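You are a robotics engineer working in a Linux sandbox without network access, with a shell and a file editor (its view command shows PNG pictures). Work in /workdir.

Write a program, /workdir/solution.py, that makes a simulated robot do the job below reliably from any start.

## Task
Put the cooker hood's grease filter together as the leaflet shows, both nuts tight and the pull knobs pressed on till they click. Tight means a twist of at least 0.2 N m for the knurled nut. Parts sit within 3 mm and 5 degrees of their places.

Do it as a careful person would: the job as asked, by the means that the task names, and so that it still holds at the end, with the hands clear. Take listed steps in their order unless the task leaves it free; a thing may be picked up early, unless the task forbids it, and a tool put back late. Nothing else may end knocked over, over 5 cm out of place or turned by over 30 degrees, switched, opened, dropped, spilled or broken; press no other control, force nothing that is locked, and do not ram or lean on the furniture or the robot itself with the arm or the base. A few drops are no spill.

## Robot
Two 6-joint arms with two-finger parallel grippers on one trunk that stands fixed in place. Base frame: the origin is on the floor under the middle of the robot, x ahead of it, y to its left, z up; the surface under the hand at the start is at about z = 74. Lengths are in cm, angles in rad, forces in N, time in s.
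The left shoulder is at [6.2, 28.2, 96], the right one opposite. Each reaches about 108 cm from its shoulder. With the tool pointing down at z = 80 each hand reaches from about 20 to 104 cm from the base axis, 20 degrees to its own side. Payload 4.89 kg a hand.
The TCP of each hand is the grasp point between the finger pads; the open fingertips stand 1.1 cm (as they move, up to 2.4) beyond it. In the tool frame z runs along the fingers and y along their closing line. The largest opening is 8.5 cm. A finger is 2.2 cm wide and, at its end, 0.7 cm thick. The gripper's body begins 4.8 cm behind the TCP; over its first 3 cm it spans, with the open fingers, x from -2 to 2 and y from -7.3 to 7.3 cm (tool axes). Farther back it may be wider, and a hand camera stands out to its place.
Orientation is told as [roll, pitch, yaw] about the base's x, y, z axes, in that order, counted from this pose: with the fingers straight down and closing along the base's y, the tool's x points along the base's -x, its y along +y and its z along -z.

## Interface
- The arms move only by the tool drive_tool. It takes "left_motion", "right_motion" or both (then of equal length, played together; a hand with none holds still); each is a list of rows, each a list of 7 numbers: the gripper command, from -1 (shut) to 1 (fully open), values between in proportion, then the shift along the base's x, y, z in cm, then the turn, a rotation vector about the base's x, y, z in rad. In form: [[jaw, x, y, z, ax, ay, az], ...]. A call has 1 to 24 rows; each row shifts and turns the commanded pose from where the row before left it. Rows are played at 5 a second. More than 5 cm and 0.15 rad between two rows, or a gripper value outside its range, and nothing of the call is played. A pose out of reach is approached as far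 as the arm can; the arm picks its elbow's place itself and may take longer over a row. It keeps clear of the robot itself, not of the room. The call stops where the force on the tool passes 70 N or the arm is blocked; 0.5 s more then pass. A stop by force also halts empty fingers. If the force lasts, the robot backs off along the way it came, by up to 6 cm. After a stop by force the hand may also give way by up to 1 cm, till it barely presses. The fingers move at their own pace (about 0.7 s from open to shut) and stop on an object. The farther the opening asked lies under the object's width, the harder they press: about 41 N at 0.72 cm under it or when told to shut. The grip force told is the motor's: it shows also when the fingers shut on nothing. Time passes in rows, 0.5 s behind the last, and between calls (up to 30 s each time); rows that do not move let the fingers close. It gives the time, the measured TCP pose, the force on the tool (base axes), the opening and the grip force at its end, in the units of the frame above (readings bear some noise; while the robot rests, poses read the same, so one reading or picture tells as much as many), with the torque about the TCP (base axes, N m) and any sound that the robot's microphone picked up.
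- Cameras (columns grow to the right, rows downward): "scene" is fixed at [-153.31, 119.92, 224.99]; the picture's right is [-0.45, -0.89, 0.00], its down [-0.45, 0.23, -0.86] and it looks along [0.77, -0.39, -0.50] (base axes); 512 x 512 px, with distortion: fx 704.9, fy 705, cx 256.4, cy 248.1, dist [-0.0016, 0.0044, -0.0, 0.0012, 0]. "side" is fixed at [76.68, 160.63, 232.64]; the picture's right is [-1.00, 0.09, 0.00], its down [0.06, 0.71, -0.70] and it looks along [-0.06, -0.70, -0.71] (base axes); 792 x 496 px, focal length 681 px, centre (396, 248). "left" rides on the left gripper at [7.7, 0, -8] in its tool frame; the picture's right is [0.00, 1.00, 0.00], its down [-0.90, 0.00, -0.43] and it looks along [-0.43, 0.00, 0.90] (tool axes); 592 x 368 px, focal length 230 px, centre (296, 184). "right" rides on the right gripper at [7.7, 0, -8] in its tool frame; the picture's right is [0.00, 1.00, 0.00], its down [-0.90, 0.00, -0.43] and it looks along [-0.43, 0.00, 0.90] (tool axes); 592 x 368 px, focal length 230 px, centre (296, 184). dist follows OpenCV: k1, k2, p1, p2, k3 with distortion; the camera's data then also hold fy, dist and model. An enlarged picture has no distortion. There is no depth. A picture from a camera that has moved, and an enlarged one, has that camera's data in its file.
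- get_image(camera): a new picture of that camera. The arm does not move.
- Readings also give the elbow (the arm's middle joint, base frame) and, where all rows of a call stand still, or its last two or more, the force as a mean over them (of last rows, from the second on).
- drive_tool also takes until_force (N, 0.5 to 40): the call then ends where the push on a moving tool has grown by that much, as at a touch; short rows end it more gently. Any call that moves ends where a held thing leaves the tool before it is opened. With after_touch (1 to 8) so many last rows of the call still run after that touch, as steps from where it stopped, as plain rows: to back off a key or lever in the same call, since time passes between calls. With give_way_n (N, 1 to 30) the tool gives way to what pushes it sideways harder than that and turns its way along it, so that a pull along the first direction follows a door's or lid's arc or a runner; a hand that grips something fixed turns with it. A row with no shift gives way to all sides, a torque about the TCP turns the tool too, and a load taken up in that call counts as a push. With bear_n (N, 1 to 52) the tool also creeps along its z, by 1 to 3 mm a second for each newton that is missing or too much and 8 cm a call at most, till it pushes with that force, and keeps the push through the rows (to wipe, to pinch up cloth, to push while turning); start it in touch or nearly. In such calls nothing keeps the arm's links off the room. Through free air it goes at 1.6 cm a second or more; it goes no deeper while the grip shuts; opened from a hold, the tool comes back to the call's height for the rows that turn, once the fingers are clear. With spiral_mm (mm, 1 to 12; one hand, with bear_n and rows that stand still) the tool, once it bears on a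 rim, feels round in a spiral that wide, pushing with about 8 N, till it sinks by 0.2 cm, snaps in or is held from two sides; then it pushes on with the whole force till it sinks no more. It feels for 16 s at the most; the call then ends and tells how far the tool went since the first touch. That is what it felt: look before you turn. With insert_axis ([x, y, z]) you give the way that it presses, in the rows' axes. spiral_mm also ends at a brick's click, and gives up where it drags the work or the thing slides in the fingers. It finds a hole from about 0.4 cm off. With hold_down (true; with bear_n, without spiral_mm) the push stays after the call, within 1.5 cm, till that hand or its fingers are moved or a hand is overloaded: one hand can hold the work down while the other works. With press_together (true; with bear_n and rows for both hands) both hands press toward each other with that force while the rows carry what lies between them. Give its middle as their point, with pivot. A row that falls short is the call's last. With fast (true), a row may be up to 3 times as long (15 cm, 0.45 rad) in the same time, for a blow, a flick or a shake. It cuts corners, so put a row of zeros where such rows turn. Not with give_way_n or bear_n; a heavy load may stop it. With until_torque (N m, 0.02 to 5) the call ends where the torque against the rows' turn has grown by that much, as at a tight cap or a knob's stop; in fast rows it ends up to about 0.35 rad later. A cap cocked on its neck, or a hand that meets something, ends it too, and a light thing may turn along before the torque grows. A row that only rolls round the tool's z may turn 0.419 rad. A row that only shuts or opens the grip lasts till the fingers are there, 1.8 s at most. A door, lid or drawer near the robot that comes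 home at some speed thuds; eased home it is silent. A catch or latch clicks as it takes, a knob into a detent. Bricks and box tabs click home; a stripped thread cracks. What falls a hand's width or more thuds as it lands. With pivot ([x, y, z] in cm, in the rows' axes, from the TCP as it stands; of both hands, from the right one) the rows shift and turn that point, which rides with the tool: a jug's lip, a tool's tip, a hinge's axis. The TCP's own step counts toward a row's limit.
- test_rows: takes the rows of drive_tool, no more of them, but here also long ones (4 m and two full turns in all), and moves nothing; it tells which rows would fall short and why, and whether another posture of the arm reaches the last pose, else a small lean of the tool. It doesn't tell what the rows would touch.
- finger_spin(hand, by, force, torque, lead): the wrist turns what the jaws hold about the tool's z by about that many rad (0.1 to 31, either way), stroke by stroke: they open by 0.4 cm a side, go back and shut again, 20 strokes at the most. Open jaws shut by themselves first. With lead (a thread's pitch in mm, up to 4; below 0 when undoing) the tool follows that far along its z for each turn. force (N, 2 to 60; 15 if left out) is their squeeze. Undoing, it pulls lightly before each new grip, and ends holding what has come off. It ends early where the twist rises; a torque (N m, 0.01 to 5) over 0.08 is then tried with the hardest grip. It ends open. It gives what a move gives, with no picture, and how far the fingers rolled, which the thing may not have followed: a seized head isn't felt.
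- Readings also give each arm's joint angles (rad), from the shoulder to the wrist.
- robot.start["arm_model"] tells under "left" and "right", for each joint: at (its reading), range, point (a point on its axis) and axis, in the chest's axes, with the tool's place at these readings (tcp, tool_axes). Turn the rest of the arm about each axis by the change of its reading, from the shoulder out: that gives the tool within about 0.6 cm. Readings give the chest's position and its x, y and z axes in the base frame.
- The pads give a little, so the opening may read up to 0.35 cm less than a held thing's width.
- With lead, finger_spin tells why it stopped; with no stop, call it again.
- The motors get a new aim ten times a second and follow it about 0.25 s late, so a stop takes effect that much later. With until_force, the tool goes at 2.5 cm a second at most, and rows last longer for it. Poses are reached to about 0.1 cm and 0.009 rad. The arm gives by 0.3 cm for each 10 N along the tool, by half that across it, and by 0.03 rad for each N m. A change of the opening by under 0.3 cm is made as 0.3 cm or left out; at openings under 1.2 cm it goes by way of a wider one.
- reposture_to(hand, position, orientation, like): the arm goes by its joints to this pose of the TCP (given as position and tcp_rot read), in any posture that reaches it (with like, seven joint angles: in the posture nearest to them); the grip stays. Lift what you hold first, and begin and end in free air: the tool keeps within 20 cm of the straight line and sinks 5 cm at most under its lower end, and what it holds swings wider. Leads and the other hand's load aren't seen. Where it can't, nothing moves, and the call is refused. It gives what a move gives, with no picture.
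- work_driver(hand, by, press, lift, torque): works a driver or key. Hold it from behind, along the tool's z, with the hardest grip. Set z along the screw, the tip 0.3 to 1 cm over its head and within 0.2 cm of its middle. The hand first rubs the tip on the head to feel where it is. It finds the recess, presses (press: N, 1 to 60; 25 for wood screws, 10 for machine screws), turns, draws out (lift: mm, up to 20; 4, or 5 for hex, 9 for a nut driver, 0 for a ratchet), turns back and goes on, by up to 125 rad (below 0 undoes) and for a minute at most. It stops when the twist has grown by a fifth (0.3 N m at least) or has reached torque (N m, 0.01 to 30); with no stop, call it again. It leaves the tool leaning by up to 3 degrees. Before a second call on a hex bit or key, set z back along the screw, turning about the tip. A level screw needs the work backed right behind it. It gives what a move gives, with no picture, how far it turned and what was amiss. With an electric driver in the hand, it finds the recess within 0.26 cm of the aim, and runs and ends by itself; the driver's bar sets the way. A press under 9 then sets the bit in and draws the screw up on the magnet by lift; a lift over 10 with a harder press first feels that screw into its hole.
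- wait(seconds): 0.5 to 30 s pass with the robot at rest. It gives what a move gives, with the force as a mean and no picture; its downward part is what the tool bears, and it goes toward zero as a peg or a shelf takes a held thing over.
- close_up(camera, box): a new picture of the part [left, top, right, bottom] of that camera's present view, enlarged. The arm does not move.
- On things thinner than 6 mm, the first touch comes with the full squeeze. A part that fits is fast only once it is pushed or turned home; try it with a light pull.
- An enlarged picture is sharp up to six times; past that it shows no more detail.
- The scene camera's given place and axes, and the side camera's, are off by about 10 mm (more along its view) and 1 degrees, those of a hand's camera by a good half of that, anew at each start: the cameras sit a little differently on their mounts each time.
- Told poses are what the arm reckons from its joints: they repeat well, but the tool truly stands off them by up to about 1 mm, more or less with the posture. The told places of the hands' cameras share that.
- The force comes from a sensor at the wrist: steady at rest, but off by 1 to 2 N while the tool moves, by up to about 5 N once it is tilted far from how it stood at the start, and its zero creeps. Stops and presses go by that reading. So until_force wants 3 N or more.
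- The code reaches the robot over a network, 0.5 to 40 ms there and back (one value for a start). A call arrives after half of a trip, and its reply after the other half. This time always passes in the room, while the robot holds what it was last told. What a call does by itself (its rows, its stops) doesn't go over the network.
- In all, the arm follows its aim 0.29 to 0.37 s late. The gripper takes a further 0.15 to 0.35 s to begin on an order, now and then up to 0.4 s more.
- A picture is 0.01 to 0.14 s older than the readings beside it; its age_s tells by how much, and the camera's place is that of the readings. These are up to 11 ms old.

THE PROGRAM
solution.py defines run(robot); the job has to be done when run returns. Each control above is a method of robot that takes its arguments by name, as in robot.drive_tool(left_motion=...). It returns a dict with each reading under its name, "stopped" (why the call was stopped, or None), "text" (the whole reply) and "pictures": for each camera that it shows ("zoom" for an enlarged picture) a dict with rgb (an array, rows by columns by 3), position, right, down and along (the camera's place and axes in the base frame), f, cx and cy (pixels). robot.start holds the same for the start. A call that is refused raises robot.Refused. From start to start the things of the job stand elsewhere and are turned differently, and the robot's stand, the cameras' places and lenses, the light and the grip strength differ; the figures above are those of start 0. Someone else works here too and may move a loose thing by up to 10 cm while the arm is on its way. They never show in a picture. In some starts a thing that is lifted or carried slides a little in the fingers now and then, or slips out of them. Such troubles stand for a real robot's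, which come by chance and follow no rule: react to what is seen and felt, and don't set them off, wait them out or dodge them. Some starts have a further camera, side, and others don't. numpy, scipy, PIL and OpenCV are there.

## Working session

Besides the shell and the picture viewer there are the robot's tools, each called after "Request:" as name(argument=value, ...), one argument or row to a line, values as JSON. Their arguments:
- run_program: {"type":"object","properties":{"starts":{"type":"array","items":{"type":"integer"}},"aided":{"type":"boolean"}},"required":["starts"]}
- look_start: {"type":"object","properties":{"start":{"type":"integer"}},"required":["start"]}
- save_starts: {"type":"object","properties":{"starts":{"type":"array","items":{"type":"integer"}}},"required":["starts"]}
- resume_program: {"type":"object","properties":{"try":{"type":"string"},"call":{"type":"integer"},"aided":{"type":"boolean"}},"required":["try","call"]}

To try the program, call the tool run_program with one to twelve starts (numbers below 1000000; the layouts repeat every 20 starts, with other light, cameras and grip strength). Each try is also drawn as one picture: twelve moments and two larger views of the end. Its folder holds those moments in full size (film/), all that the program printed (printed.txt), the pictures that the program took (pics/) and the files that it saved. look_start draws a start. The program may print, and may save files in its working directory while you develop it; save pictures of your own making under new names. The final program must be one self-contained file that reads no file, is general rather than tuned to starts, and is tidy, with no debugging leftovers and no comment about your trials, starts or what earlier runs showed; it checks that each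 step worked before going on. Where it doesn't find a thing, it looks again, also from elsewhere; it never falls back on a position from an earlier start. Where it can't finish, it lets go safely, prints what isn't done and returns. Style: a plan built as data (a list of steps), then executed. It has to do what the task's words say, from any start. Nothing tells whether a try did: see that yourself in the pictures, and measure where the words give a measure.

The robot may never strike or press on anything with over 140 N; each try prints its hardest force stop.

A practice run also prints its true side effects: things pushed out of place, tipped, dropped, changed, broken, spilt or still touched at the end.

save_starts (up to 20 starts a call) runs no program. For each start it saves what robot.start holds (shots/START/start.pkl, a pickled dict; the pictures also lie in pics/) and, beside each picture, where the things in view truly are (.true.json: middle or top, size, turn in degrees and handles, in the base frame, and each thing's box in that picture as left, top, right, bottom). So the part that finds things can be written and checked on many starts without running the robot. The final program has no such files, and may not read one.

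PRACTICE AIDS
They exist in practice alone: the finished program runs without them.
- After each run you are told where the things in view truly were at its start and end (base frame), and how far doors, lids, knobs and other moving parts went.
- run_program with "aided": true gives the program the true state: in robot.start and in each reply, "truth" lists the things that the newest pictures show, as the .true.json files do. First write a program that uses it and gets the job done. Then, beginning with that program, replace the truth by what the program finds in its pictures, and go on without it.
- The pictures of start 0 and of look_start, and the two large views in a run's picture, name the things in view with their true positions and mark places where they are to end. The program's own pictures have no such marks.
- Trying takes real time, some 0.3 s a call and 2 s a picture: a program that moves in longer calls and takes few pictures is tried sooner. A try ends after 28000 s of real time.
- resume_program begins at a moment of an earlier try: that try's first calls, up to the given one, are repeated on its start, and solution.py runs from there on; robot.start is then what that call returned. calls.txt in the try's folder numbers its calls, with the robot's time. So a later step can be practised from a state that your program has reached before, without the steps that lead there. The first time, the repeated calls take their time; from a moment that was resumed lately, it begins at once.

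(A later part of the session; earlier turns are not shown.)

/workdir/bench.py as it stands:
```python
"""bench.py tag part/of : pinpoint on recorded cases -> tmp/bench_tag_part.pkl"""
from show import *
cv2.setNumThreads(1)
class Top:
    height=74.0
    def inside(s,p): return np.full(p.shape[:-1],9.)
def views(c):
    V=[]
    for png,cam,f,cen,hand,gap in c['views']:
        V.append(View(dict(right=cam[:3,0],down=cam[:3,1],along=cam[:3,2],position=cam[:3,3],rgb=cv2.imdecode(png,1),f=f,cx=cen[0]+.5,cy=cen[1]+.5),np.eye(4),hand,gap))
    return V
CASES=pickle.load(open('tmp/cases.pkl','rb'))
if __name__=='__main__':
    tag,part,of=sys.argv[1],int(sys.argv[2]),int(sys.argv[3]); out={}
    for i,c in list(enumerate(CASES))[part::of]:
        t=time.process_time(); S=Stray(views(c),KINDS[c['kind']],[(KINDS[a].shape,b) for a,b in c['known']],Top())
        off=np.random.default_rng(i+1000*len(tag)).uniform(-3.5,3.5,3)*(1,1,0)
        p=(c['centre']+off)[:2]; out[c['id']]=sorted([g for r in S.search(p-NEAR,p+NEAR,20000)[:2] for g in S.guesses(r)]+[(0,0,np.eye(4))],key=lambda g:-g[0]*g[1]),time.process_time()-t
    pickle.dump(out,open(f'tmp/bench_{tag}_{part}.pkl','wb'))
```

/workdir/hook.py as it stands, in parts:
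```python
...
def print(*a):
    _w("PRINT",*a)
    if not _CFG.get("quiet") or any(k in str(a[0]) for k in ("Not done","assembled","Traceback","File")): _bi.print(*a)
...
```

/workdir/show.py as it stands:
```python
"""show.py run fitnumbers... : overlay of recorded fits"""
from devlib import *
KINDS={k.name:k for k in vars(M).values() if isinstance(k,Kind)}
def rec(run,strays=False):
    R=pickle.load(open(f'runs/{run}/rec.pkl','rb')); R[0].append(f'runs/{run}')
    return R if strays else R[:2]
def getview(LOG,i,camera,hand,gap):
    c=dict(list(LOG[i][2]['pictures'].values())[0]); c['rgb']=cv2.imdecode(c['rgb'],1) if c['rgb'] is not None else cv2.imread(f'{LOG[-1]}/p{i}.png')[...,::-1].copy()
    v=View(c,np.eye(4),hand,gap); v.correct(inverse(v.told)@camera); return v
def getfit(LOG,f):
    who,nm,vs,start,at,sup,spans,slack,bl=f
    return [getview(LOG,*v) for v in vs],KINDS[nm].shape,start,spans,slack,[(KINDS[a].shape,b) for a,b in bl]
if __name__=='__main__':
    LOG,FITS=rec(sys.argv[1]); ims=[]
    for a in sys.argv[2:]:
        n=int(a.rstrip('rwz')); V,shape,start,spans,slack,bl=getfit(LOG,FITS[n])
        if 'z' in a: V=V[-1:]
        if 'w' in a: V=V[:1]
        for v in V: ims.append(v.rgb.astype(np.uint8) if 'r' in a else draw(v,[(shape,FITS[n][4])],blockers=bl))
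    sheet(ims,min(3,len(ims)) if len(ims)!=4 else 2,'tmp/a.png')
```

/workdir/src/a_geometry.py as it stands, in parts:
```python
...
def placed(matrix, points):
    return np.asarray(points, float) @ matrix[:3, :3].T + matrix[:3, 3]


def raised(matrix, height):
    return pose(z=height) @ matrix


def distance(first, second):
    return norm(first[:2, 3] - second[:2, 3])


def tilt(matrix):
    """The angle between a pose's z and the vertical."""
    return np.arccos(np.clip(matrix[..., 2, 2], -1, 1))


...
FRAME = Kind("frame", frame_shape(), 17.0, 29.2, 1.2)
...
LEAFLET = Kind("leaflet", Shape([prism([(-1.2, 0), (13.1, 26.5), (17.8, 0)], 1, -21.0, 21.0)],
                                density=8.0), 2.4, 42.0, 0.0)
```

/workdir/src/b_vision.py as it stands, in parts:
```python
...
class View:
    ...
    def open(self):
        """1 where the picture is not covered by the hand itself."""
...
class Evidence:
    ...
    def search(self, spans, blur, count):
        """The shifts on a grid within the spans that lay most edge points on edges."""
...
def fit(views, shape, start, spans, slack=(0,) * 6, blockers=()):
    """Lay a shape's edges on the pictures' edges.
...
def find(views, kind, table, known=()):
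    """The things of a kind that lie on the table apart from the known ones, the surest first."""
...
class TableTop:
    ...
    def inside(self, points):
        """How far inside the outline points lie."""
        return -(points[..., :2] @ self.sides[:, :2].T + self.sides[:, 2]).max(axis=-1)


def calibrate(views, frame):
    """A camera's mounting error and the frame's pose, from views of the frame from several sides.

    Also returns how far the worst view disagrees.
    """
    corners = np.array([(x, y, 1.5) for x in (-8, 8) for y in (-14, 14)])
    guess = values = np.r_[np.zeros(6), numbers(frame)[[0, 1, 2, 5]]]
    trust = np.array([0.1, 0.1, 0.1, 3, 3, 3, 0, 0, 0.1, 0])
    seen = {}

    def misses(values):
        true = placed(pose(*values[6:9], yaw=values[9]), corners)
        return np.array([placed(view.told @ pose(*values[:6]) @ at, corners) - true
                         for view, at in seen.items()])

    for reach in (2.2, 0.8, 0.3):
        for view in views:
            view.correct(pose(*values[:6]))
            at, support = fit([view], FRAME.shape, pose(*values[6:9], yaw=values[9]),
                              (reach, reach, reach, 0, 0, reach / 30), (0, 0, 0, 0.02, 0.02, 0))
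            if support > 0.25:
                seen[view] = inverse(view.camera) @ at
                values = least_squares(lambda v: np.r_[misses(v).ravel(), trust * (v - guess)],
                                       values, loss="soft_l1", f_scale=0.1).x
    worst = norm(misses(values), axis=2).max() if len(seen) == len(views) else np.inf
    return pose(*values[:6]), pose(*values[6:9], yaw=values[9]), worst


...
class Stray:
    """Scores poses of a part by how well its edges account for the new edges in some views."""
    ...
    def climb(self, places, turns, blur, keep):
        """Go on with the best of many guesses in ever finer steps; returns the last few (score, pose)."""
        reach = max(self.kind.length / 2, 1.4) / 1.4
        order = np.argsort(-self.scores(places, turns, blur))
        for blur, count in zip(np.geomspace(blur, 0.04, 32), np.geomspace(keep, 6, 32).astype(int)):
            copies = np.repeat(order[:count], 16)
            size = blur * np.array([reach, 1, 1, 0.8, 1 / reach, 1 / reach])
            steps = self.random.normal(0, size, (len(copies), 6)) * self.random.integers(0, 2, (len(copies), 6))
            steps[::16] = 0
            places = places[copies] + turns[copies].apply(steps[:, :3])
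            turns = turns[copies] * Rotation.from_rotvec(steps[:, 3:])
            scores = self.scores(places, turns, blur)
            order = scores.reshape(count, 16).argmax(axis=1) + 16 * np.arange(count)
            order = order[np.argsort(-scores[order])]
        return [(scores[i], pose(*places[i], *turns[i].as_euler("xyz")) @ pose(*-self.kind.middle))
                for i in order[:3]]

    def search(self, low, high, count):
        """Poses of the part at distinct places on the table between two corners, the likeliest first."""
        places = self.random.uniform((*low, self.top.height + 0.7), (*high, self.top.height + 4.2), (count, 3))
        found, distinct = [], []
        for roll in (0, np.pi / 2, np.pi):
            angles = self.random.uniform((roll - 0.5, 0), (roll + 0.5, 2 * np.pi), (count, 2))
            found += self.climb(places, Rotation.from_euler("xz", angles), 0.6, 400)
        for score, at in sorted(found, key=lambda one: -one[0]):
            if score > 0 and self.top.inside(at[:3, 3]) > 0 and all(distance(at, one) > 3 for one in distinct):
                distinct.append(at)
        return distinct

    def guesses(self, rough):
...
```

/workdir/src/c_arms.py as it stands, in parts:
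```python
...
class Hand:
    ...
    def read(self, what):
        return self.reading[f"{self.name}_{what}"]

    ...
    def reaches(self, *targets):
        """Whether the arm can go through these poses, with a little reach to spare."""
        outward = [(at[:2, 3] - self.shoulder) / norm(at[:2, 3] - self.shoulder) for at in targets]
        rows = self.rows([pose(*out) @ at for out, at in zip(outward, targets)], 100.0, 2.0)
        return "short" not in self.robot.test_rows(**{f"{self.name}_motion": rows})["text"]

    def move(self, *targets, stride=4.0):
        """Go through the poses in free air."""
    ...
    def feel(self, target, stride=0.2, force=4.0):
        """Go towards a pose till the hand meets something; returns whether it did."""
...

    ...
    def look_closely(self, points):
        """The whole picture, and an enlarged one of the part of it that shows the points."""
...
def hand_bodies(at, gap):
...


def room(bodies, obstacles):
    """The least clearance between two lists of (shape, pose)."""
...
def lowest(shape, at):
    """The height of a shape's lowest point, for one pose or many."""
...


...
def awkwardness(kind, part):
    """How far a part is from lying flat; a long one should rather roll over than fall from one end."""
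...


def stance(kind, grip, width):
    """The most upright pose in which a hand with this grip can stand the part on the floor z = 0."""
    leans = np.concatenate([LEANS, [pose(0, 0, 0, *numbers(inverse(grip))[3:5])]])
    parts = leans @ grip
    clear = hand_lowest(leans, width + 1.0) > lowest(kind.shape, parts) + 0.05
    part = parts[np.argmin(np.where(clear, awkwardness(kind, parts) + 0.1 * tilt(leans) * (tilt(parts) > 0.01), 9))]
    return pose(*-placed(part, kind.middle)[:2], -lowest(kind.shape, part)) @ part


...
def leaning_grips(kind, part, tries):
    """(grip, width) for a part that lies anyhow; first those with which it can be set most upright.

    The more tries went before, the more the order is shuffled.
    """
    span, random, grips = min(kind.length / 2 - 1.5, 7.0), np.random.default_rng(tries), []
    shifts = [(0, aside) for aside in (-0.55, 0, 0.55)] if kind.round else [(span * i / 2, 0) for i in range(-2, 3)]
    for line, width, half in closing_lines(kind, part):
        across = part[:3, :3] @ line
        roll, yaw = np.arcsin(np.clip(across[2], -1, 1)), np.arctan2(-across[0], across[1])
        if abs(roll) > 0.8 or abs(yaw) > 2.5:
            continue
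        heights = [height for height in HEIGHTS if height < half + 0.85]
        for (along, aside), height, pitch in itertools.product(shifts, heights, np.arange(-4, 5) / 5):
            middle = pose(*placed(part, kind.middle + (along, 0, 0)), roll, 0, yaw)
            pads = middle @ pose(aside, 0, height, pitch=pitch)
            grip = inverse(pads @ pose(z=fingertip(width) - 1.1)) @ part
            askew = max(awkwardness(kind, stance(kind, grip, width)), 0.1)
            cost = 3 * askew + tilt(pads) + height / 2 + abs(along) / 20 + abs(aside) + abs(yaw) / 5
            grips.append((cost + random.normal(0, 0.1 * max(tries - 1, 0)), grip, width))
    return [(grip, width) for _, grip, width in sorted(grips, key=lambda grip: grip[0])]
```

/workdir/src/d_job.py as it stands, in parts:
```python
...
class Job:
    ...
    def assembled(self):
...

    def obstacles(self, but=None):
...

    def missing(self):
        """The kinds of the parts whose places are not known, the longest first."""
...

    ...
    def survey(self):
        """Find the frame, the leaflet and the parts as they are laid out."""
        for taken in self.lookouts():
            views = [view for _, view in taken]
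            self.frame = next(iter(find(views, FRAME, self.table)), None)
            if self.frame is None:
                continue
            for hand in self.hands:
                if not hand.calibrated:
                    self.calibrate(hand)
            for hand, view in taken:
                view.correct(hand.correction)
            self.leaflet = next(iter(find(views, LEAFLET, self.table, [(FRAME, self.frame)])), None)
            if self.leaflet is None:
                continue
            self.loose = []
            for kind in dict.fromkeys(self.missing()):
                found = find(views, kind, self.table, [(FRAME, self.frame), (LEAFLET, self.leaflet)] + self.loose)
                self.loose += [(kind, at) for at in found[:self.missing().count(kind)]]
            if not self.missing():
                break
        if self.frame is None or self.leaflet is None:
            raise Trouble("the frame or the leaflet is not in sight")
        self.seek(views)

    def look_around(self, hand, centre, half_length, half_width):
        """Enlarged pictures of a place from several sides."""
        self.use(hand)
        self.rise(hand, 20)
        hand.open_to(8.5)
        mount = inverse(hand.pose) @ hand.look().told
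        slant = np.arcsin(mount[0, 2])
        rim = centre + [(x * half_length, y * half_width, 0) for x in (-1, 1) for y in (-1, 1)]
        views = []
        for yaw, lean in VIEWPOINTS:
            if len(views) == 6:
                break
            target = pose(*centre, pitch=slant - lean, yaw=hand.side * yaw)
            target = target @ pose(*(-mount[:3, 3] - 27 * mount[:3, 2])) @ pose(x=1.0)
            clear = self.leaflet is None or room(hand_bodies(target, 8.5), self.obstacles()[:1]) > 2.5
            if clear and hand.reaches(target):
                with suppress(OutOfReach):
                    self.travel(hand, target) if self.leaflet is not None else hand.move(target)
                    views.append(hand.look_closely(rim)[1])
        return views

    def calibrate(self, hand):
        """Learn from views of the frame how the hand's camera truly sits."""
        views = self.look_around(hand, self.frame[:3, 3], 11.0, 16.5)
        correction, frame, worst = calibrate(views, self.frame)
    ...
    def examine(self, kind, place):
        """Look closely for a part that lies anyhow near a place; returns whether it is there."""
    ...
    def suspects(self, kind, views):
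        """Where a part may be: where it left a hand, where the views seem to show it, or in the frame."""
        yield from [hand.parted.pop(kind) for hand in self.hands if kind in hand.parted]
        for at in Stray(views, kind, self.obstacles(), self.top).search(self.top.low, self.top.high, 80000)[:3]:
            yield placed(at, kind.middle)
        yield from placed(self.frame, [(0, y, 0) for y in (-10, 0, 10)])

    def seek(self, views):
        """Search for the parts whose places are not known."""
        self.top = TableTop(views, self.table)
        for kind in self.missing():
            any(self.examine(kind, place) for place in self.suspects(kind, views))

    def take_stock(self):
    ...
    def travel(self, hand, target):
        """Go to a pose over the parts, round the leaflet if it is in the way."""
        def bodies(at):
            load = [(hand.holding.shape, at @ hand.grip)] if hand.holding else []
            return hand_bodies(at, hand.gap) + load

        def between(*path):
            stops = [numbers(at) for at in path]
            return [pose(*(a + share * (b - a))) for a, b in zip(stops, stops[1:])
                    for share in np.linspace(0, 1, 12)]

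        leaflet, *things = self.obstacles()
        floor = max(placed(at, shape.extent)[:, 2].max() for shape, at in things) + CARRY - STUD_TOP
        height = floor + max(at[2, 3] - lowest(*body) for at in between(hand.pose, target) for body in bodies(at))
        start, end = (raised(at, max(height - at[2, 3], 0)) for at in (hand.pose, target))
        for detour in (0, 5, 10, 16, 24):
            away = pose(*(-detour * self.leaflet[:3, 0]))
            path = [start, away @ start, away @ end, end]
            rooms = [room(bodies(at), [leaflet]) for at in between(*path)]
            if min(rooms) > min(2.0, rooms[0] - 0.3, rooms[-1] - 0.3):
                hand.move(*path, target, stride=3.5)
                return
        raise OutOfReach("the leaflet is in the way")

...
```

```bash
cd /workdir; sed -n 300,600p src/d_job.py
```

```text
        kind, grip = step.kind, plain_grip(step.kind, step.shift)
        turns = np.arange(0, 2 * np.pi, np.pi / (6 if kind.round else 1))
        for part in parts:
            for hand in self.nearest_hands(part, self.frame @ step.seat):
                x, y, z, _, _, yaw = numbers(part)
                z = hand.table if self.lies_ready(kind, part) else z
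                grasps = [pose(x, y, z, yaw=yaw + turn) @ inverse(grip) for turn in turns]
                for grasp in sorted(grasps, key=lambda at: abs(numbers(at)[5])):
                    opening = abs(numbers(grasp)[5]) < 2.5 and self.opening(hand, part, grasp, kind.width)
                    if opening:
                        self.use(hand)
                        goal = self.goal(step, grip, grasp)
                        if hand.reaches(raised(grasp, 7), grasp, raised(goal, 5), goal):
                            self.pick(hand, kind, part, grasp, grip, opening)
                            return hand
        return None

    def rearrange(self, kind, part):
        """Take a part as it lies and put it on the bare table, as nearly upright as can be."""
        grips = leaning_grips(kind, part, self.tries)
        self.tries += 1
        for hand in self.nearest_hands(part):
            self.use(hand)
            options = ((grip, width, self.opening(hand, part, part @ inverse(grip), width))
                       for grip, width in grips)
            for grip, width, opening in itertools.islice((one for one in options if one[2]), 150):
                grasp = part @ inverse(grip)
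                if hand.reaches(raised(grasp, 7), grasp):
                    hand.open_to(opening)
                    self.travel(hand, grasp @ pose(z=4.0))
                    if hand.feel(grasp, stride=0.3):
                        raise Trouble(f"the fingers met something on the way to the {kind.name}")
                    self.close_on(hand, kind, part, grip, width)
                    hand.move(raised(hand.pose, 3.0), stride=0.6)
                    return self.set_down(hand)
        return self.drag(kind, part)

    def drag(self, kind, part):
        """Press the fingertips on a part that they cannot get round, and draw it into the open."""
        hand, others = self.nearest_hands(part)[0], self.obstacles(but=part)

        def freedom(way):
            moved = [pose(*(step * way)) @ part for step in (1, 2, 3)]
            return (sum(min(room([(kind.shape, at)], others), 2.0) for at in moved)
                    + min(self.top.inside(placed(moved[-1], kind.shape.extent)).min(), 3.0))

        way = max((np.array([np.cos(turn), np.sin(turn)]) for turn in np.arange(12) * np.pi / 6), key=freedom)
        middle, yaw = placed(part, kind.middle), (numbers(part)[5] + np.pi / 2) % np.pi - np.pi / 2
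        gap = 1.5 if abs(part[2, 2]) > 0.8 else 0.0     # on a channel's walls, not between them
        touch = pose(*middle[:2], middle[2] + fingertip(gap), yaw=yaw)
        self.use(hand)
        hand.open_to(gap)
        self.travel(hand, raised(touch, 3.0))
        self.forget(part)
        if not hand.feel(raised(touch, -0.3)):
            raise Trouble(f"the {kind.name} is not where it was")
        hand.play(hand.still(5) + hand.rows([pose(*(3 * way)) @ hand.aim], 0.25, 0.1), bear_n=6.0)
        hand.move(raised(hand.pose, 4.5), stride=0.8)
        return middle + (*(3 * way), 0)

    def spots(self, hand, standing):
        """Where on the bare table the held part can be stood, and where it will then fall flat."""
        kind, rise = hand.holding, standing[2, 0]
        margin = 1.2 if tilt(standing) < 0.15 else 3.0
        slide = np.sign(rise) * kind.length / 2 * (1 - np.sqrt(1 - min(rise ** 2, 1)))
        places = sorted(itertools.product(*map(np.arange, self.top.low, self.top.high, (2.5, 2.5))),
                        key=lambda xy: max(norm(xy - other.shoulder) for other in self.hands))
        for xy, turn in itertools.product(places, (0, 1, -1, -2 * hand.side, 2 * hand.side)):
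            at = pose(*xy, hand.table, yaw=turn * np.pi / 4) @ standing
            flat = pose(*xy, hand.table, yaw=np.arctan2(at[1, 0], at[0, 0]))
            fallen = flat @ pose(x=slide)
            if (self.top.inside(placed(fallen, kind.shape.extent)).min() > (9.0 if kind.round else 5.0)
                    and not covers(FRAME, self.frame, fallen[:3, 3])
                    and not covers(LEAFLET, self.leaflet, fallen[:3, 3])
                    and room([(kind.shape, flat), (kind.shape, fallen)], self.obstacles()) > margin
                    and room(hand_bodies(fallen @ inverse(plain_grip(kind, 0)), kind.width + 1.6)
                             + hand_bodies(at @ inverse(hand.grip), hand.gap + 1.0), self.obstacles()) > 1.2):
                yield at, fallen

    def set_down(self, hand):
        """Put the held part on the bare table; returns about where it is then."""
        kind, tried = hand.holding, []
        for at, fallen in itertools.islice(self.spots(hand, stance(kind, hand.grip, hand.gap)), 300):
            target = at @ inverse(hand.grip)
            if all(distance(at, other) > 8 for other in tried) and hand.reaches(raised(target, 7), target):
                self.travel(hand, raised(target, 3.5))
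                hand.feel(raised(target, -0.15))
                if hand.pose[2, 3] < target[2, 3] + 0.8:
                    self.release(hand, 1.0)
                    return fallen[:3, 3]
                tried.append(at)
        raise Trouble(f"there is no room to lay the {kind.name} down")

    def put_right(self, kind, part):
        """Make a part lie better, and find it again."""
        if not self.examine(kind, self.rearrange(kind, part)):
            raise Trouble(f"the {kind.name} is not where it was put")

    # ---- putting it in

    def goal(self, step, grip, near):
        """The hand's pose with the part on its seat."""
        poses = [self.frame @ step.seat @ pose(yaw=turn) @ inverse(grip) for turn in (0, np.pi)]
        return min(poses, key=lambda at: abs(numbers(at)[5] - 0.1 * numbers(near)[5]))

    def look_at_load(self, hand):
        """Pictures of the held part's near end and of what lies below it."""
        kind = hand.holding
        nearest = max(-kind.length / 2, -9.0 - hand.grip[0, 3])
        return hand.look_closely(placed(hand.pose @ hand.grip, [
            (x, y, z) for x in (nearest - 1, min(nearest + 6, kind.length / 2 + 1))
            for y in (-2.5, 2.5) for z in (-2.0, kind.top)]))

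    def measure_grip(self, hand):
        """See how the part sits in the fingers now, and the frame below it."""
        kind, views = hand.holding, self.look_at_load(hand)
        held, support = fit(views, kind.shape, hand.pose @ hand.grip,
                            (0.7, 0, 0.7, 0, 0 if kind.round else 0.12, 0),
                            (0, 0.1, 0, 0.01, 0.02, 0 if kind.round else 0.01))
        if support < 0.15:
            raise Trouble(f"the {kind.name} is not seen in the fingers")
        hand.grip = inverse(hand.pose) @ held
        if not self.locate_frame(hand, views, [(kind.shape, held)]):
            raise Trouble("the frame is not where it was")

    def insert(self, hand, step):
        """Line the held part up over its seat, both as seen by the same camera, and lower it."""
        kind = step.kind

        def over(height, x=0.0):
            return raised(self.goal(step, hand.grip, hand.pose) @ pose(x=x), height - step.seat[2, 3])

        def is_in():
            height = (hand.pose @ hand.grip)[2, 3] - self.frame[2, 3]
            return height < (step.gate - 0.6 if kind.round else step.seat[2, 3] + 0.3)

        for dither in (0.0, 0.0, 0.07, -0.07, 0.14, -0.14):
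            self.travel(hand, over(CARRY, -4.0))
            self.measure_grip(hand)
            self.travel(hand, over(step.gate + 0.5))
            self.locate_frame(hand, self.look_at_load(hand), [(kind.shape, hand.pose @ hand.grip)])
            hand.settle(over(step.gate + 0.5, dither))
            above = hand.aim
            below = raised(above, step.seat[2, 3] - step.gate - 1.0)
            touched = hand.feel(below, stride=0.15)
            if kind.round and not is_in():
                touched = hand.feel(below, stride=0.1, force=7.0)
            if kind.round and not is_in():
                hand.play(hand.still(5), bear_n=10.0, spiral_mm=3.0)
            if touched and is_in():
                return
            hand.move(raised(above, 0.8), stride=1.0)
        raise Trouble(f"the {kind.name} does not go in")

    def release(self, hand, slack=0.4):
        kind = hand.part_with()
        hand.open_to(min(hand.gap, kind.width) + slack)
        hand.move(hand.pose @ pose(z=4.5), stride=0.8)

    def check(self, hand, step):
        """See from the side that the part lies on its seat; look from further places if in doubt."""
        kind = step.kind
        hand.open_to(8.5)
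        aside = 0.0 if kind.round or kind is BAR else 7.0
        for x, y in ((-2.0, aside), (-5.0, aside + 4.0), (0.0, aside + 6.0)):
            hand.move(self.frame @ pose(x, step.seat[1, 3] + y * hand.side, 13.0))
            views = hand.look_closely(placed(self.frame @ step.seat, kind.shape.extent))
            self.locate_frame(hand, views, [(kind.shape, self.frame @ step.seat)])
            seat = self.frame @ step.seat
            at, support = fit(views, kind.shape, seat, (0, 0, 0.8, 0, 0 if kind.round else 1 / kind.length, 0),
                              blockers=self.assembled())
            off = norm(placed(at, kind.shape.points) - placed(seat, kind.shape.points), axis=1).max()
            if support > 0.3 and off < 0.4:
                return
        raise Trouble(f"the {kind.name} does not lie on its seat")

    def lay_in(self, hand, step):
        self.release(hand)
        self.check(hand, step)

    def screw_tight(self, hand, step):
        for _ in range(6):
            hand.call("finger_spin", hand=hand.name, by=31.0, lead=1.0, torque=TIGHT)
            tight = "torque asked" in hand.reading["text"]
            if tight:
                break
        self.release(hand, 1.0)
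        if not tight:
            raise Trouble(f"the {step.kind.name} does not come tight")
        self.check(hand, step)

    def press_home(self, hand, step):
        """Let go of the knob and press on its top with the closed fingertips till it clicks."""
        top = hand.pose @ hand.grip @ pose(z=KNOB_TOP + fingertip(0))
        self.release(hand)
        hand.open_to(0)
        for _ in range(3):
            hand.move(pose(*top[:2, 3], top[2, 3] + 0.6, yaw=numbers(hand.pose)[5]), stride=1.0)
            hand.play(hand.still(20), bear_n=52.0)
            hand.move(raised(hand.pose, 4.5), stride=0.8)
            if "snap" in hand.heard or "click" in hand.heard:
                return
        raise Trouble(f"the {step.kind.name} does not click")

    def perform(self, step):
        """Do one step of the plan, after putting right any part that lies askew."""
        for _ in range(6):
            parts = sorted((at for kind, at in self.loose if kind is step.kind),
                           key=lambda at: distance(at, self.frame))
            seated = [at for at in parts if self.sits_in(step, at)]
            askew = [(kind, at) for kind, at in self.loose
                     if not self.lies_ready(kind, at) and not any(at is one for one in seated)]
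            if askew:
                self.put_right(*askew[0])
                continue
            if not parts:
                raise Trouble(f"no {step.kind.name} is in sight")
            if seated and not step.kind.round:
                self.forget(seated[0])
                break
            hand = self.fetch(step, seated or parts)
            if hand is None and seated:
                raise Trouble(f"the {step.kind.name} cannot be gripped again")
            if hand is None:
                self.put_right(step.kind, parts[0])
                continue
            if not seated:
                self.insert(hand, step)
            getattr(self, step.finish)(hand, step)
            break
        else:
            raise Trouble(f"no {step.kind.name} can be brought to its place")
        self.done.append(step)
        self.tries = 0
        for hand in self.hands:
            hand.parted.pop(step.kind, None)

    def let_go(self):
        """Free the hands without dropping anything."""
        for hand in self.hands:
            if hand.holding:
                try:
                    self.set_down(hand)
                except Trouble as trouble:
                    print(trouble)
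            if hand.holding:
                hand.feel(raised(hand.pose, hand.table - lowest(hand.holding.shape, hand.pose @ hand.grip) - 0.5))
                self.release(hand)
            if hand.jaw < -0.9:
                hand.open_to(hand.gap + 1.0)
            self.rise(hand, 12)

    def withdraw(self):
        self.let_go()
        for hand in self.hands:
            self.park(hand)


def persist(robot, name, action, recover):
    """Try an action several times, recovering in between; returns whether it worked."""
    for attempt in range(ATTEMPTS):
        try:
            if attempt:
                recover()
            action()
            return True
        except (Trouble, robot.Refused) as trouble:
            print(f"{name}: {trouble}")
    return False


def run(robot):
    job = Job(robot, make_plan())
    if persist(robot, "survey", job.survey, job.let_go):
        for step in job.plan:
            if not persist(robot, step.name, lambda: job.perform(step), job.take_stock):
                break
    persist(robot, "withdrawing", job.withdraw, job.let_go)
    left = [step.name for step in job.plan if step not in job.done]
    print("Not done: " + ", ".join(left) if left else "The filter is assembled.")
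```

```bash
cd /workdir; cat hook.py; cat build.py; cat t15.py
```

```text
# ======== DEV HOOK ========
import pickle as _pk, traceback as _tb, sys as _sys, time as _time, builtins as _bi, resource as _res
_CFG=__CFG__
_LOG=[]; _F=open("dev.txt","w"); _N=[0]; _JOB=[]
def _w(*a): _F.write(" ".join(str(x) for x in a)+"\n"); _F.flush()
def _r(a,n=2): return np.round(np.asarray(a,float),n).tolist()
def print(*a):
    _w("PRINT",*a)
    if not _CFG.get("quiet") or any(k in str(a[0]) for k in ("Not done","assembled","Traceback","File")): _bi.print(*a)
class _Rec:
    def __init__(s,robot):
        s._r=robot; s.start=robot.start; s.Refused=robot.Refused; _LOG.append(("start",{},s._pack(robot.start)))
        s._rng=np.random.default_rng(int(robot.start["pictures"]["scene"]["rgb"].sum()) if "scene" in robot.start.get("pictures",{}) else int(robot.start["t"]*10)); s._drop=None; s._last=-9; s._count=0
    def _pack(s,r):
        r=dict(r); P={}
        for k,c in r.get("pictures",{}).items():
            if k not in("scene","side"):
                cv2.imwrite("p%d.png"%len(_LOG),c["rgb"][...,::-1]); P[k]=dict(c,rgb=None)
        r["pictures"]=P; return r
    def _inject(s,k,who):
        """dev only: let go of a carried part to practise the recovery"""
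        h="left" if "left_motion" in k else "right"; hand=_JOB[0].hands[h=="right"]; rows=k[h+"_motion"]
        if "close_on" in who:
            s._drop=None; p=_CFG.get("drop",0); step=len(_JOB[0].done)
            if "pick" in who and s._last!=step and s._rng.random()<(p[_JOB[0].plan[step].kind.name] if isinstance(p,dict) else p):
                s._drop=s._rng.choice([0,1,2,3,4],p=_CFG.get("modes",[.35,.25,.15,.1,.15])); s._seen=0
        if s._drop is None or not hand.holding or "insert" not in who: return None
        mode=s._drop; s._seen+=1
        if mode in(0,1,4) and s._seen==1: at=int(s._rng.integers(2,max(3,len(rows)-2))) if mode!=1 else len(rows)-1
        elif mode==2 and s._seen==2: at=int(s._rng.integers(0,len(rows)))
        elif mode==3 and "feel" in who: at=0
        else: return None
        s._drop=None; s._last=len(_JOB[0].done); jaw=(hand.gap+1.2)/4.25-1
        new=[list(r) for r in rows[:at+3]]
        for r in new[at:]: r[0]=jaw
        if mode==4:
            ax=np.zeros(3); ax[int(s._rng.integers(2)) if hand.holding.round else 0]=s._rng.choice([-1,1])*0.14; ax=(hand.pose[:3,:3]@ax).tolist()
            up=[[-1,0,0,2.5,*ax]]+[[-1,0,0,0,*ax]]*int(s._rng.integers(2,6))
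            s._r.drive_tool(**{h+"_motion":[list(r) for r in rows[:at]]}); new=up+[[jaw,0,0,0,0,0,0]]*4
        s._r.drive_tool(**{h+"_motion":new[:24]})
        r=dict(s._r.drive_tool(**{h+"_motion":[[jaw,0,0,1.5,0,0,0]]*2+[[-1,0,0,0,0,0,0]]*4})); r["stopped"]="INJECTED the held thing left the tool"
        _w("DROP mode",mode,"row",at,"of",len(rows)); return r
    def __getattr__(s,name):
        def call(**k):
            f=_sys._getframe(1); who=[]
            while f and len(who)<7: who.append(f.f_code.co_name); f=f.f_back
            r=(name=="drive_tool" and _JOB and s._inject(k,who)) or getattr(s._r,name)(**k)
            _LOG.append((name,k,s._pack(r))); _N[0]=len(_LOG)-1
            for c in r.get("pictures",{}).values(): c["id"]=_N[0]
            h=k.get("hand") or ("left" if "left_motion" in k else "right")
            if name=="test_rows": _w(_N[0],"test",h,r["text"][:90])
            elif name not in("get_image","close_up"):
                extra={a:b for a,b in r.items() if not a.startswith(("left","right","chest","stopped","head")) and a not in("text","pictures","truth","t","stopped")}
                _w(_N[0],"t=%.0f"%r["t"],"<".join(who[1:5]),h[0],_r(r[h+"_position"]),_r(r[h+"_tcp_rot"],3),"gap",r[h+"_finger_gap"],"F",r[h+"_ft_force"],"M",r[h+"_moment"],(r["stopped"] or "")[:110],extra or "","")
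            return r
        return call
_View=View
class View(_View):
    def __init__(s,p,*a): _View.__init__(s,p,*a); s.id=p.get("id")
_KINDS={k.name:k for k in list(globals().values()) if isinstance(k,Kind)}
_nm=lambda sh:[k.name for k in _KINDS.values() if k.shape is sh][0]
_vs=lambda views:[(v.id,v.camera,v.hand,v.gap) for v in views]
_fit=fit; _FITS=[]; _STRAYS=[]
def fit(views,shape,start,spans,slack=(0,)*6,blockers=()):
    at,sup=_fit(views,shape,start,spans,slack,blockers); who=_sys._getframe(1).f_code.co_name
    if who not in("find","guesses"):
        _FITS.append((who,_nm(shape),_vs(views),start,at,sup,spans,slack,[(_nm(a),b) for a,b in blockers]))
        _w("   fit#%d"%(len(_FITS)-1),who,_nm(shape),"sup %.2f"%sup,"d",_r(numbers(inverse(start)@at),3),"at",_r(numbers(at),3))
    return at,sup
def _wrap(name):
    orig=getattr(Stray,name)
    def new(s,*a):
        t=_time.process_time(); s.results=[]; r=orig(s,*a); _STRAYS.append((name,s.kind.name,_vs(s.views),[(_nm(x),b) for x,b in s.known],a,r))
        _w("STRAY#%d"%(len(_STRAYS)-1),name,s.kind.name,len(s.views),"views %.0fs"%(_time.process_time()-t),None if r is None else _r(numbers(r)),"at",_r(a[0],1),[_r(x[:2],3) for x in sorted(s.results,key=lambda g:-g[0]*g[1])[:6:2]])
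        _save(); return r
    setattr(Stray,name,new)
_wrap("pinpoint")
_gs=Stray.guesses
def _guesses(s,c): g=list(_gs(s,c)); s.results+=g; return g
Stray.guesses=_guesses
_cal=calibrate
def calibrate(*a):
    r=_cal(*a); _w("CAL",_r(numbers(r[0]),3),_r(numbers(r[1]),3),r[2]); return r
_find=find
def find(v,k,*a):
    r=_find(v,k,*a); _w("FIND",k.name,[_r(numbers(x)[[0,1,5]]) for x in r]); return r
_perform=Job.perform; _init=Job.__init__
def _dump(job,step): _w("STEP",step.name,"call",_N[0],"mem",_res.getrusage(0).ru_maxrss//1000,"cpu %.0f"%_time.process_time()); return _perform(job,step)
def _new(job,*a): _init(job,*a); _JOB.append(job)
Job.perform=_dump; Job.__init__=_new
def _save(): _pk.dump((_LOG,_FITS,_STRAYS),open("rec.pkl","wb"))
def _tumble(job,kind,a,b,axis):
    part=min((at for k,at in job.loose if k is kind),key=lambda at:at[0,3]); hand=job.nearest_hands(part)[0]; job.use(hand)
    for hgt,turn in itertools.product((0.7,1.0,1.3),np.arange(-3,4)*0.5 if kind.round else (0,np.pi)):
        x,y,z,_,_,yaw=numbers(part); p=pose(x,y,hand.table,yaw=turn+(0 if kind.round else yaw))
        g=p@pose(0,0,kind.middle[2]+hgt,0,a if axis==1 else 0)@pose(z=fingertip(kind.width)-1.1)
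        op=abs(numbers(g)[5])<1.7 and job.opening(hand,part,g,kind.width)
        if op and hand.reaches(raised(g,7),g): break
    else: return _w("PRINT no tumble grip")
    hand.open_to(op); job.travel(hand,g@pose(z=4)); hand.feel(g,stride=0.3); job.close_on(hand,kind,part,inverse(g)@p,kind.width); hand.move(raised(hand.pose,3),stride=0.6)
    lean=pose(pitch=b) if axis==1 else pose(roll=b); st=lean@hand.grip
    low=min(lowest(kind.shape,st),hand_lowest(lean,kind.width+2)); st=pose(*-placed(st,kind.middle)[:2],0.4-low)@st
    for at,_ in itertools.islice(job.spots(hand,st),300):
        t=at@inverse(hand.grip)
        if hand.reaches(raised(t,7),t): job.travel(hand,t); job.release(hand,1.5); return
    _w("PRINT no tumble spot")
def _scenario(robot):
    global ATTEMPTS; ATTEMPTS=2
    job=Job(robot,make_plan()); persist(robot,"survey",job.survey,job.let_go)
    def tidy():
        for _ in range(6):
            askew=[(k,at) for k,at in job.loose if not job.lies_ready(k,at)]
            if not askew:
                if job.missing(): raise Trouble("missing")
                return
            job.put_right(*askew[0])
        raise Trouble("still askew")
    for name,*what in _CFG["scenario"]:
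        kind=_KINDS[name]; _w("STEP",name,what,_N[0])
        try:
            if what[0]=="drag":
                part=min((at for k,at in job.loose if k is kind),key=lambda at:at[0,3]); _w("PRINT from",_r(numbers(part))); _w("PRINT to",_r(job.drag(kind,part)))
            else: _tumble(job,kind,*what)
        except Trouble as t: _w("PRINT",t)
        job.tries=0; job.take_stock(); ok=persist(robot,name,tidy,job.take_stock); print(name,what,ok,job.tries)
        if not ok: break
    job.withdraw()
_run=_scenario if "scenario" in _CFG else run
def run(robot):
    try: _run(_Rec(robot))
    except Exception: print(_tb.format_exc()[-1200:])
    finally: _save()
"""build.py final | build.py "{'drop':0.5,'quiet':1}" """
import glob,sys
s=''.join(open(f).read() for f in sorted(glob.glob('/workdir/src/[a-z]_*.py')))
if 'final' not in sys.argv: s+=open('/workdir/hook.py').read().replace('__CFG__',sys.argv[1] if len(sys.argv)>1 else '{}')
compile(s,'solution.py','exec'); open('/workdir/solution.py','w').write(s); print(len(s.split('\n')),'lines')
"""calibration bench with synthetic mounting errors"""
from show import *
cv2.setNumThreads(1)
import os
if not os.path.exists('tmp/cal.pkl'):
    out=[]
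    for d in sorted(glob.glob('runs/01[4-8]_start*')):
        try: LOG,FITS=rec(d[5:])
        except Exception: continue
        F=[f for f in FITS if f[0]=='calibrate']; i=0
        while i<len(F):
            ids=[F[i][2][0][0]]
            while F[i+len(ids)][2][0][0] not in ids: ids.append(F[i+len(ids)][2][0][0])
            last=F[i+2*len(ids):i+3*len(ids)]; i+=3*len(ids)
            V=[getview(LOG,*f[2][0]) for f in last]
            out.append(dict(id=d[5:],views=[(cv2.imencode('.png',v.rgb.astype(np.uint8))[1],v.camera,v.f,v.centre,v.hand,v.gap) for v in V],frame=last[-1][3],err=numbers(inverse(V[-1].told)@V[-1].camera)))
    pickle.dump(out,open('tmp/cal.pkl','wb')); E=np.array([c['err'] for c in out]); print(len(out),E.std(0),np.abs(E).max(0)); sys.exit()
from bench import views
C=pickle.load(open('tmp/cal.pkl','rb')); part=int(sys.argv[1]); bad=0; n=0; t=time.time()
for i,c in list(enumerate(C))[part::2]:
    r=np.random.default_rng(i+int(sys.argv[2])); V=views(c); err=pose(*(r.normal(size=6)*(0.6,0.6,1.3,0.016,0.016,0.016)))
    for v in V: v.told=v.told@inverse(err)
    x,y,z,_,_,yaw=numbers(c['frame']); guess=pose(x+r.normal()*.8,y+r.normal()*.8,74,yaw=yaw+r.normal()*.02)
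    corr,fr,worst=calibrate(V,guess); n+=1
    if worst>0.3 or np.abs(numbers(inverse(err)@corr)[:3]).max()>0.15: bad+=1; print(c['id'],'worst %.2f'%worst,numbers(err),numbers(guess)-numbers(c['frame']),flush=True)
print('bad',bad,'of',n,'%.1fs'%((time.time()-t)/n))
```

```bash
cd /workdir; cp -r src tmp/src_v3; sed -i 's/for reach in (2.2, 0.8, 0.3):/for reach in (3.6, 2.2, 0.8, 0.3):/' src/b_vision.py; (timeout 560 python3 t15.py 0 0 > tmp/c0.txt 2>&1 &) ; timeout 560 python3 t15.py 1 0 > tmp/c1.txt 2>&1; sleep 5; cat tmp/c0.txt tmp/c1.txt
```

```text
bad 0 of 21 25.6s
bad 0 of 21 25.8s
```

```bash
cd /workdir; (timeout 900 python3 t15.py 0 100 > tmp/c0.txt 2>&1 &) ; (timeout 900 python3 t15.py 1 100 > tmp/c1.txt 2>&1 &); awk 'length>110 {print FILENAME":"FNR": "length}' src/*.py; python3 -m pyflakes --version 2>&1 | head -1; python3 -m pycodestyle --version 2>&1 | head -1
```

```text
src/b_vision.py:408: 112
src/b_vision.py:420: 111
src/b_vision.py:426: 111
src/c_arms.py:176: 116
src/c_arms.py:195: 116
src/d_job.py:120: 114
src/d_job.py:185: 112
src/d_job.py:245: 114
src/d_job.py:469: 111
src/d_job.py:546: 114
python3.13: No module named pyflakes
python3.13: No module named pycodestyle
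```

```bash
cd /workdir; cat > tmp/edit1.py <<'EOF'
def sub(path, old, new):
    s = open(path).read()
    assert s.count(old) == 1, (path, old, s.count(old))
    open(path, 'w').write(s.replace(old, new))

B, C, D = 'src/b_vision.py', 'src/c_arms.py', 'src/d_job.py'
sub(B, """            steps = self.random.normal(0, size, (len(copies), 6)) * self.random.integers(0, 2, (len(copies), 6))
            steps[::16] = 0
""", """            steps = self.random.normal(0, size, (len(copies), 6))
            steps *= self.random.integers(0, 2, steps.shape)
            steps[::16] = 0
""")
sub(B, """        places = self.random.uniform((*low, self.top.height + 0.7), (*high, self.top.height + 4.2), (count, 3))
""", """        places = self.random.uniform((*low, 0.7), (*high, 4.2), (count, 3)) + (0, 0, self.top.height)
""")
sub(B, """        for score, at in sorted(found, key=lambda one: -one[0]):
            if score > 0 and self.top.inside(at[:3, 3]) > 0 and all(distance(at, one) > 3 for one in distinct):
                distinct.append(at)
""", """        for score, at in sorted(found, key=lambda one: -one[0]):
            new = all(distance(at, other) > 3 for other in distinct)
            if new and score > 0 and self.top.inside(at[:3, 3]) > 0:
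                distinct.append(at)
""")
sub(C, """    part = parts[np.argmin(np.where(clear, awkwardness(kind, parts) + 0.1 * tilt(leans) * (tilt(parts) > 0.01), 9))]
""", """    cost = awkwardness(kind, parts) + 0.1 * tilt(leans) * (tilt(parts) > 0.01)
    part = parts[np.argmin(np.where(clear, cost, 9))]
""")
sub(C, """    shifts = [(0, aside) for aside in (-0.55, 0, 0.55)] if kind.round else [(span * i / 2, 0) for i in range(-2, 3)]
""", """    shifts = ([(0, aside) for aside in (-0.55, 0, 0.55)] if kind.round
              else [(span * i / 2, 0) for i in range(-2, 3)])
""")
sub(D, """                found = find(views, kind, self.table, [(FRAME, self.frame), (LEAFLET, self.leaflet)] + self.loose)
                self.loose += [(kind, at) for at in found[:self.missing().count(kind)]]
""", """                known = [(FRAME, self.frame), (LEAFLET, self.leaflet)] + self.loose
                found = find(views, kind, self.table, known)
                self.loose += [(kind, at) for at in found[:self.missing().count(kind)]]
""")
sub(D, """        for at in Stray(views, kind, self.obstacles(), self.top).search(self.top.low, self.top.high, 80000)[:3]:
            yield placed(at, kind.middle)
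""", """        stray = Stray(views, kind, self.obstacles(), self.top)
        yield from (placed(at, kind.middle) for at in stray.search(self.top.low, self.top.high, 80000)[:3])
""")
sub(D, """            any(self.examine(kind, place) for place in self.suspects(kind, views))
""", """            for place in self.suspects(kind, views):
                if self.examine(kind, place):
                    break
""")
sub(D, """        height = floor + max(at[2, 3] - lowest(*body) for at in between(hand.pose, target) for body in bodies(at))
        start, end = (raised(at, max(height - at[2, 3], 0)) for at in (hand.pose, target))
""", """        hang = max(at[2, 3] - lowest(*body) for at in between(hand.pose, target) for body in bodies(at))
        start, end = (raised(at, max(floor + hang - at[2, 3], 0)) for at in (hand.pose, target))
""")
sub(D, """            at, support = fit(views, kind.shape, seat, (0, 0, 0.8, 0, 0 if kind.round else 1 / kind.length, 0),
                              blockers=self.assembled())
""", """            spans = (0, 0, 0.8, 0, 0 if kind.round else 1 / kind.length, 0)
            at, support = fit(views, kind.shape, seat, spans, blockers=self.assembled())
""")
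sub(D, """                hand.feel(raised(hand.pose, hand.table - lowest(hand.holding.shape, hand.pose @ hand.grip) - 0.5))
""", """                height = lowest(hand.holding.shape, hand.pose @ hand.grip) - hand.table
                hand.feel(raised(hand.pose, -height - 0.5))
""")
sub(D, """            clear = self.leaflet is None or room(hand_bodies(target, 8.5), self.obstacles()[:1]) > 2.5
            if clear and hand.reaches(target):
                with suppress(OutOfReach):
                    self.travel(hand, target) if self.leaflet is not None else hand.move(target)
                    views.append(hand.look_closely(rim)[1])
        return views
""", """            clear = self.leaflet is None or room(hand_bodies(target, 8.5), self.obstacles()[:1]) > 2.5
            if clear and hand.reaches(target):
                with suppress(OutOfReach):
                    if self.leaflet is None:
                        hand.move(target)
                    else:
                        self.travel(hand, target)
                    views.append(hand.look_closely(rim)[1])
        return views
""")
EOF
python3 tmp/edit1.py; awk 'length>110 {print FILENAME":"FNR": "length}' src/*.py; python3 build.py "{'quiet':1}"; cat > unused.py <<'EOF'
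import ast,re,glob
s=''.join(open(f).read() for f in sorted(glob.glob('/workdir/src/[a-z]_*.py')))
t=ast.parse(s); names=set()
for n in ast.walk(t):
    if isinstance(n,(ast.FunctionDef,ast.ClassDef)): names.add(n.name)
    if isinstance(n,ast.Name): names.add(n.id)
    if isinstance(n,ast.Attribute): names.add(n.attr)
    if isinstance(n,ast.alias): names.add(n.asname or n.name)
defs=set()
for n in ast.walk(t):
    if isinstance(n,(ast.FunctionDef,ast.ClassDef)): defs.add(n.name)
    if isinstance(n,ast.Name) and isinstance(n.ctx,ast.Store): defs.add(n.id)
    if isinstance(n,ast.Attribute) and isinstance(n.ctx,ast.Store): defs.add(n.attr)
    if isinstance(n,ast.alias): defs.add(n.asname or n.name)
    if isinstance(n,ast.arg): defs.add(n.arg)
print([d for d in defs if len(re.findall(r'\b'+re.escape(d)+r'\b',s))<2])
for f in ast.walk(t):
    if isinstance(f,ast.FunctionDef):
        loads={n.id for n in ast.walk(f) if isinstance(n,ast.Name) and isinstance(n.ctx,ast.Load)}
        st={n.id for n in ast.walk(f) if isinstance(n,ast.Name) and isinstance(n.ctx,ast.Store)}|{a.arg for a in f.args.args}
        u=st-loads-{'_','self'}
        if u: print(f.name,u)
EOF
python3 unused.py
```

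```text
1626 lines
[]
```

```bash
cd /workdir; sleep 420; cat tmp/c0.txt tmp/c1.txt
```

```text
(no output)
```

```bash
cd /workdir; sleep 100; cat tmp/c0.txt tmp/c1.txt; pgrep -f t15.py
```

```text
bad 0 of 21 25.0s
bad 0 of 21 25.2s
```

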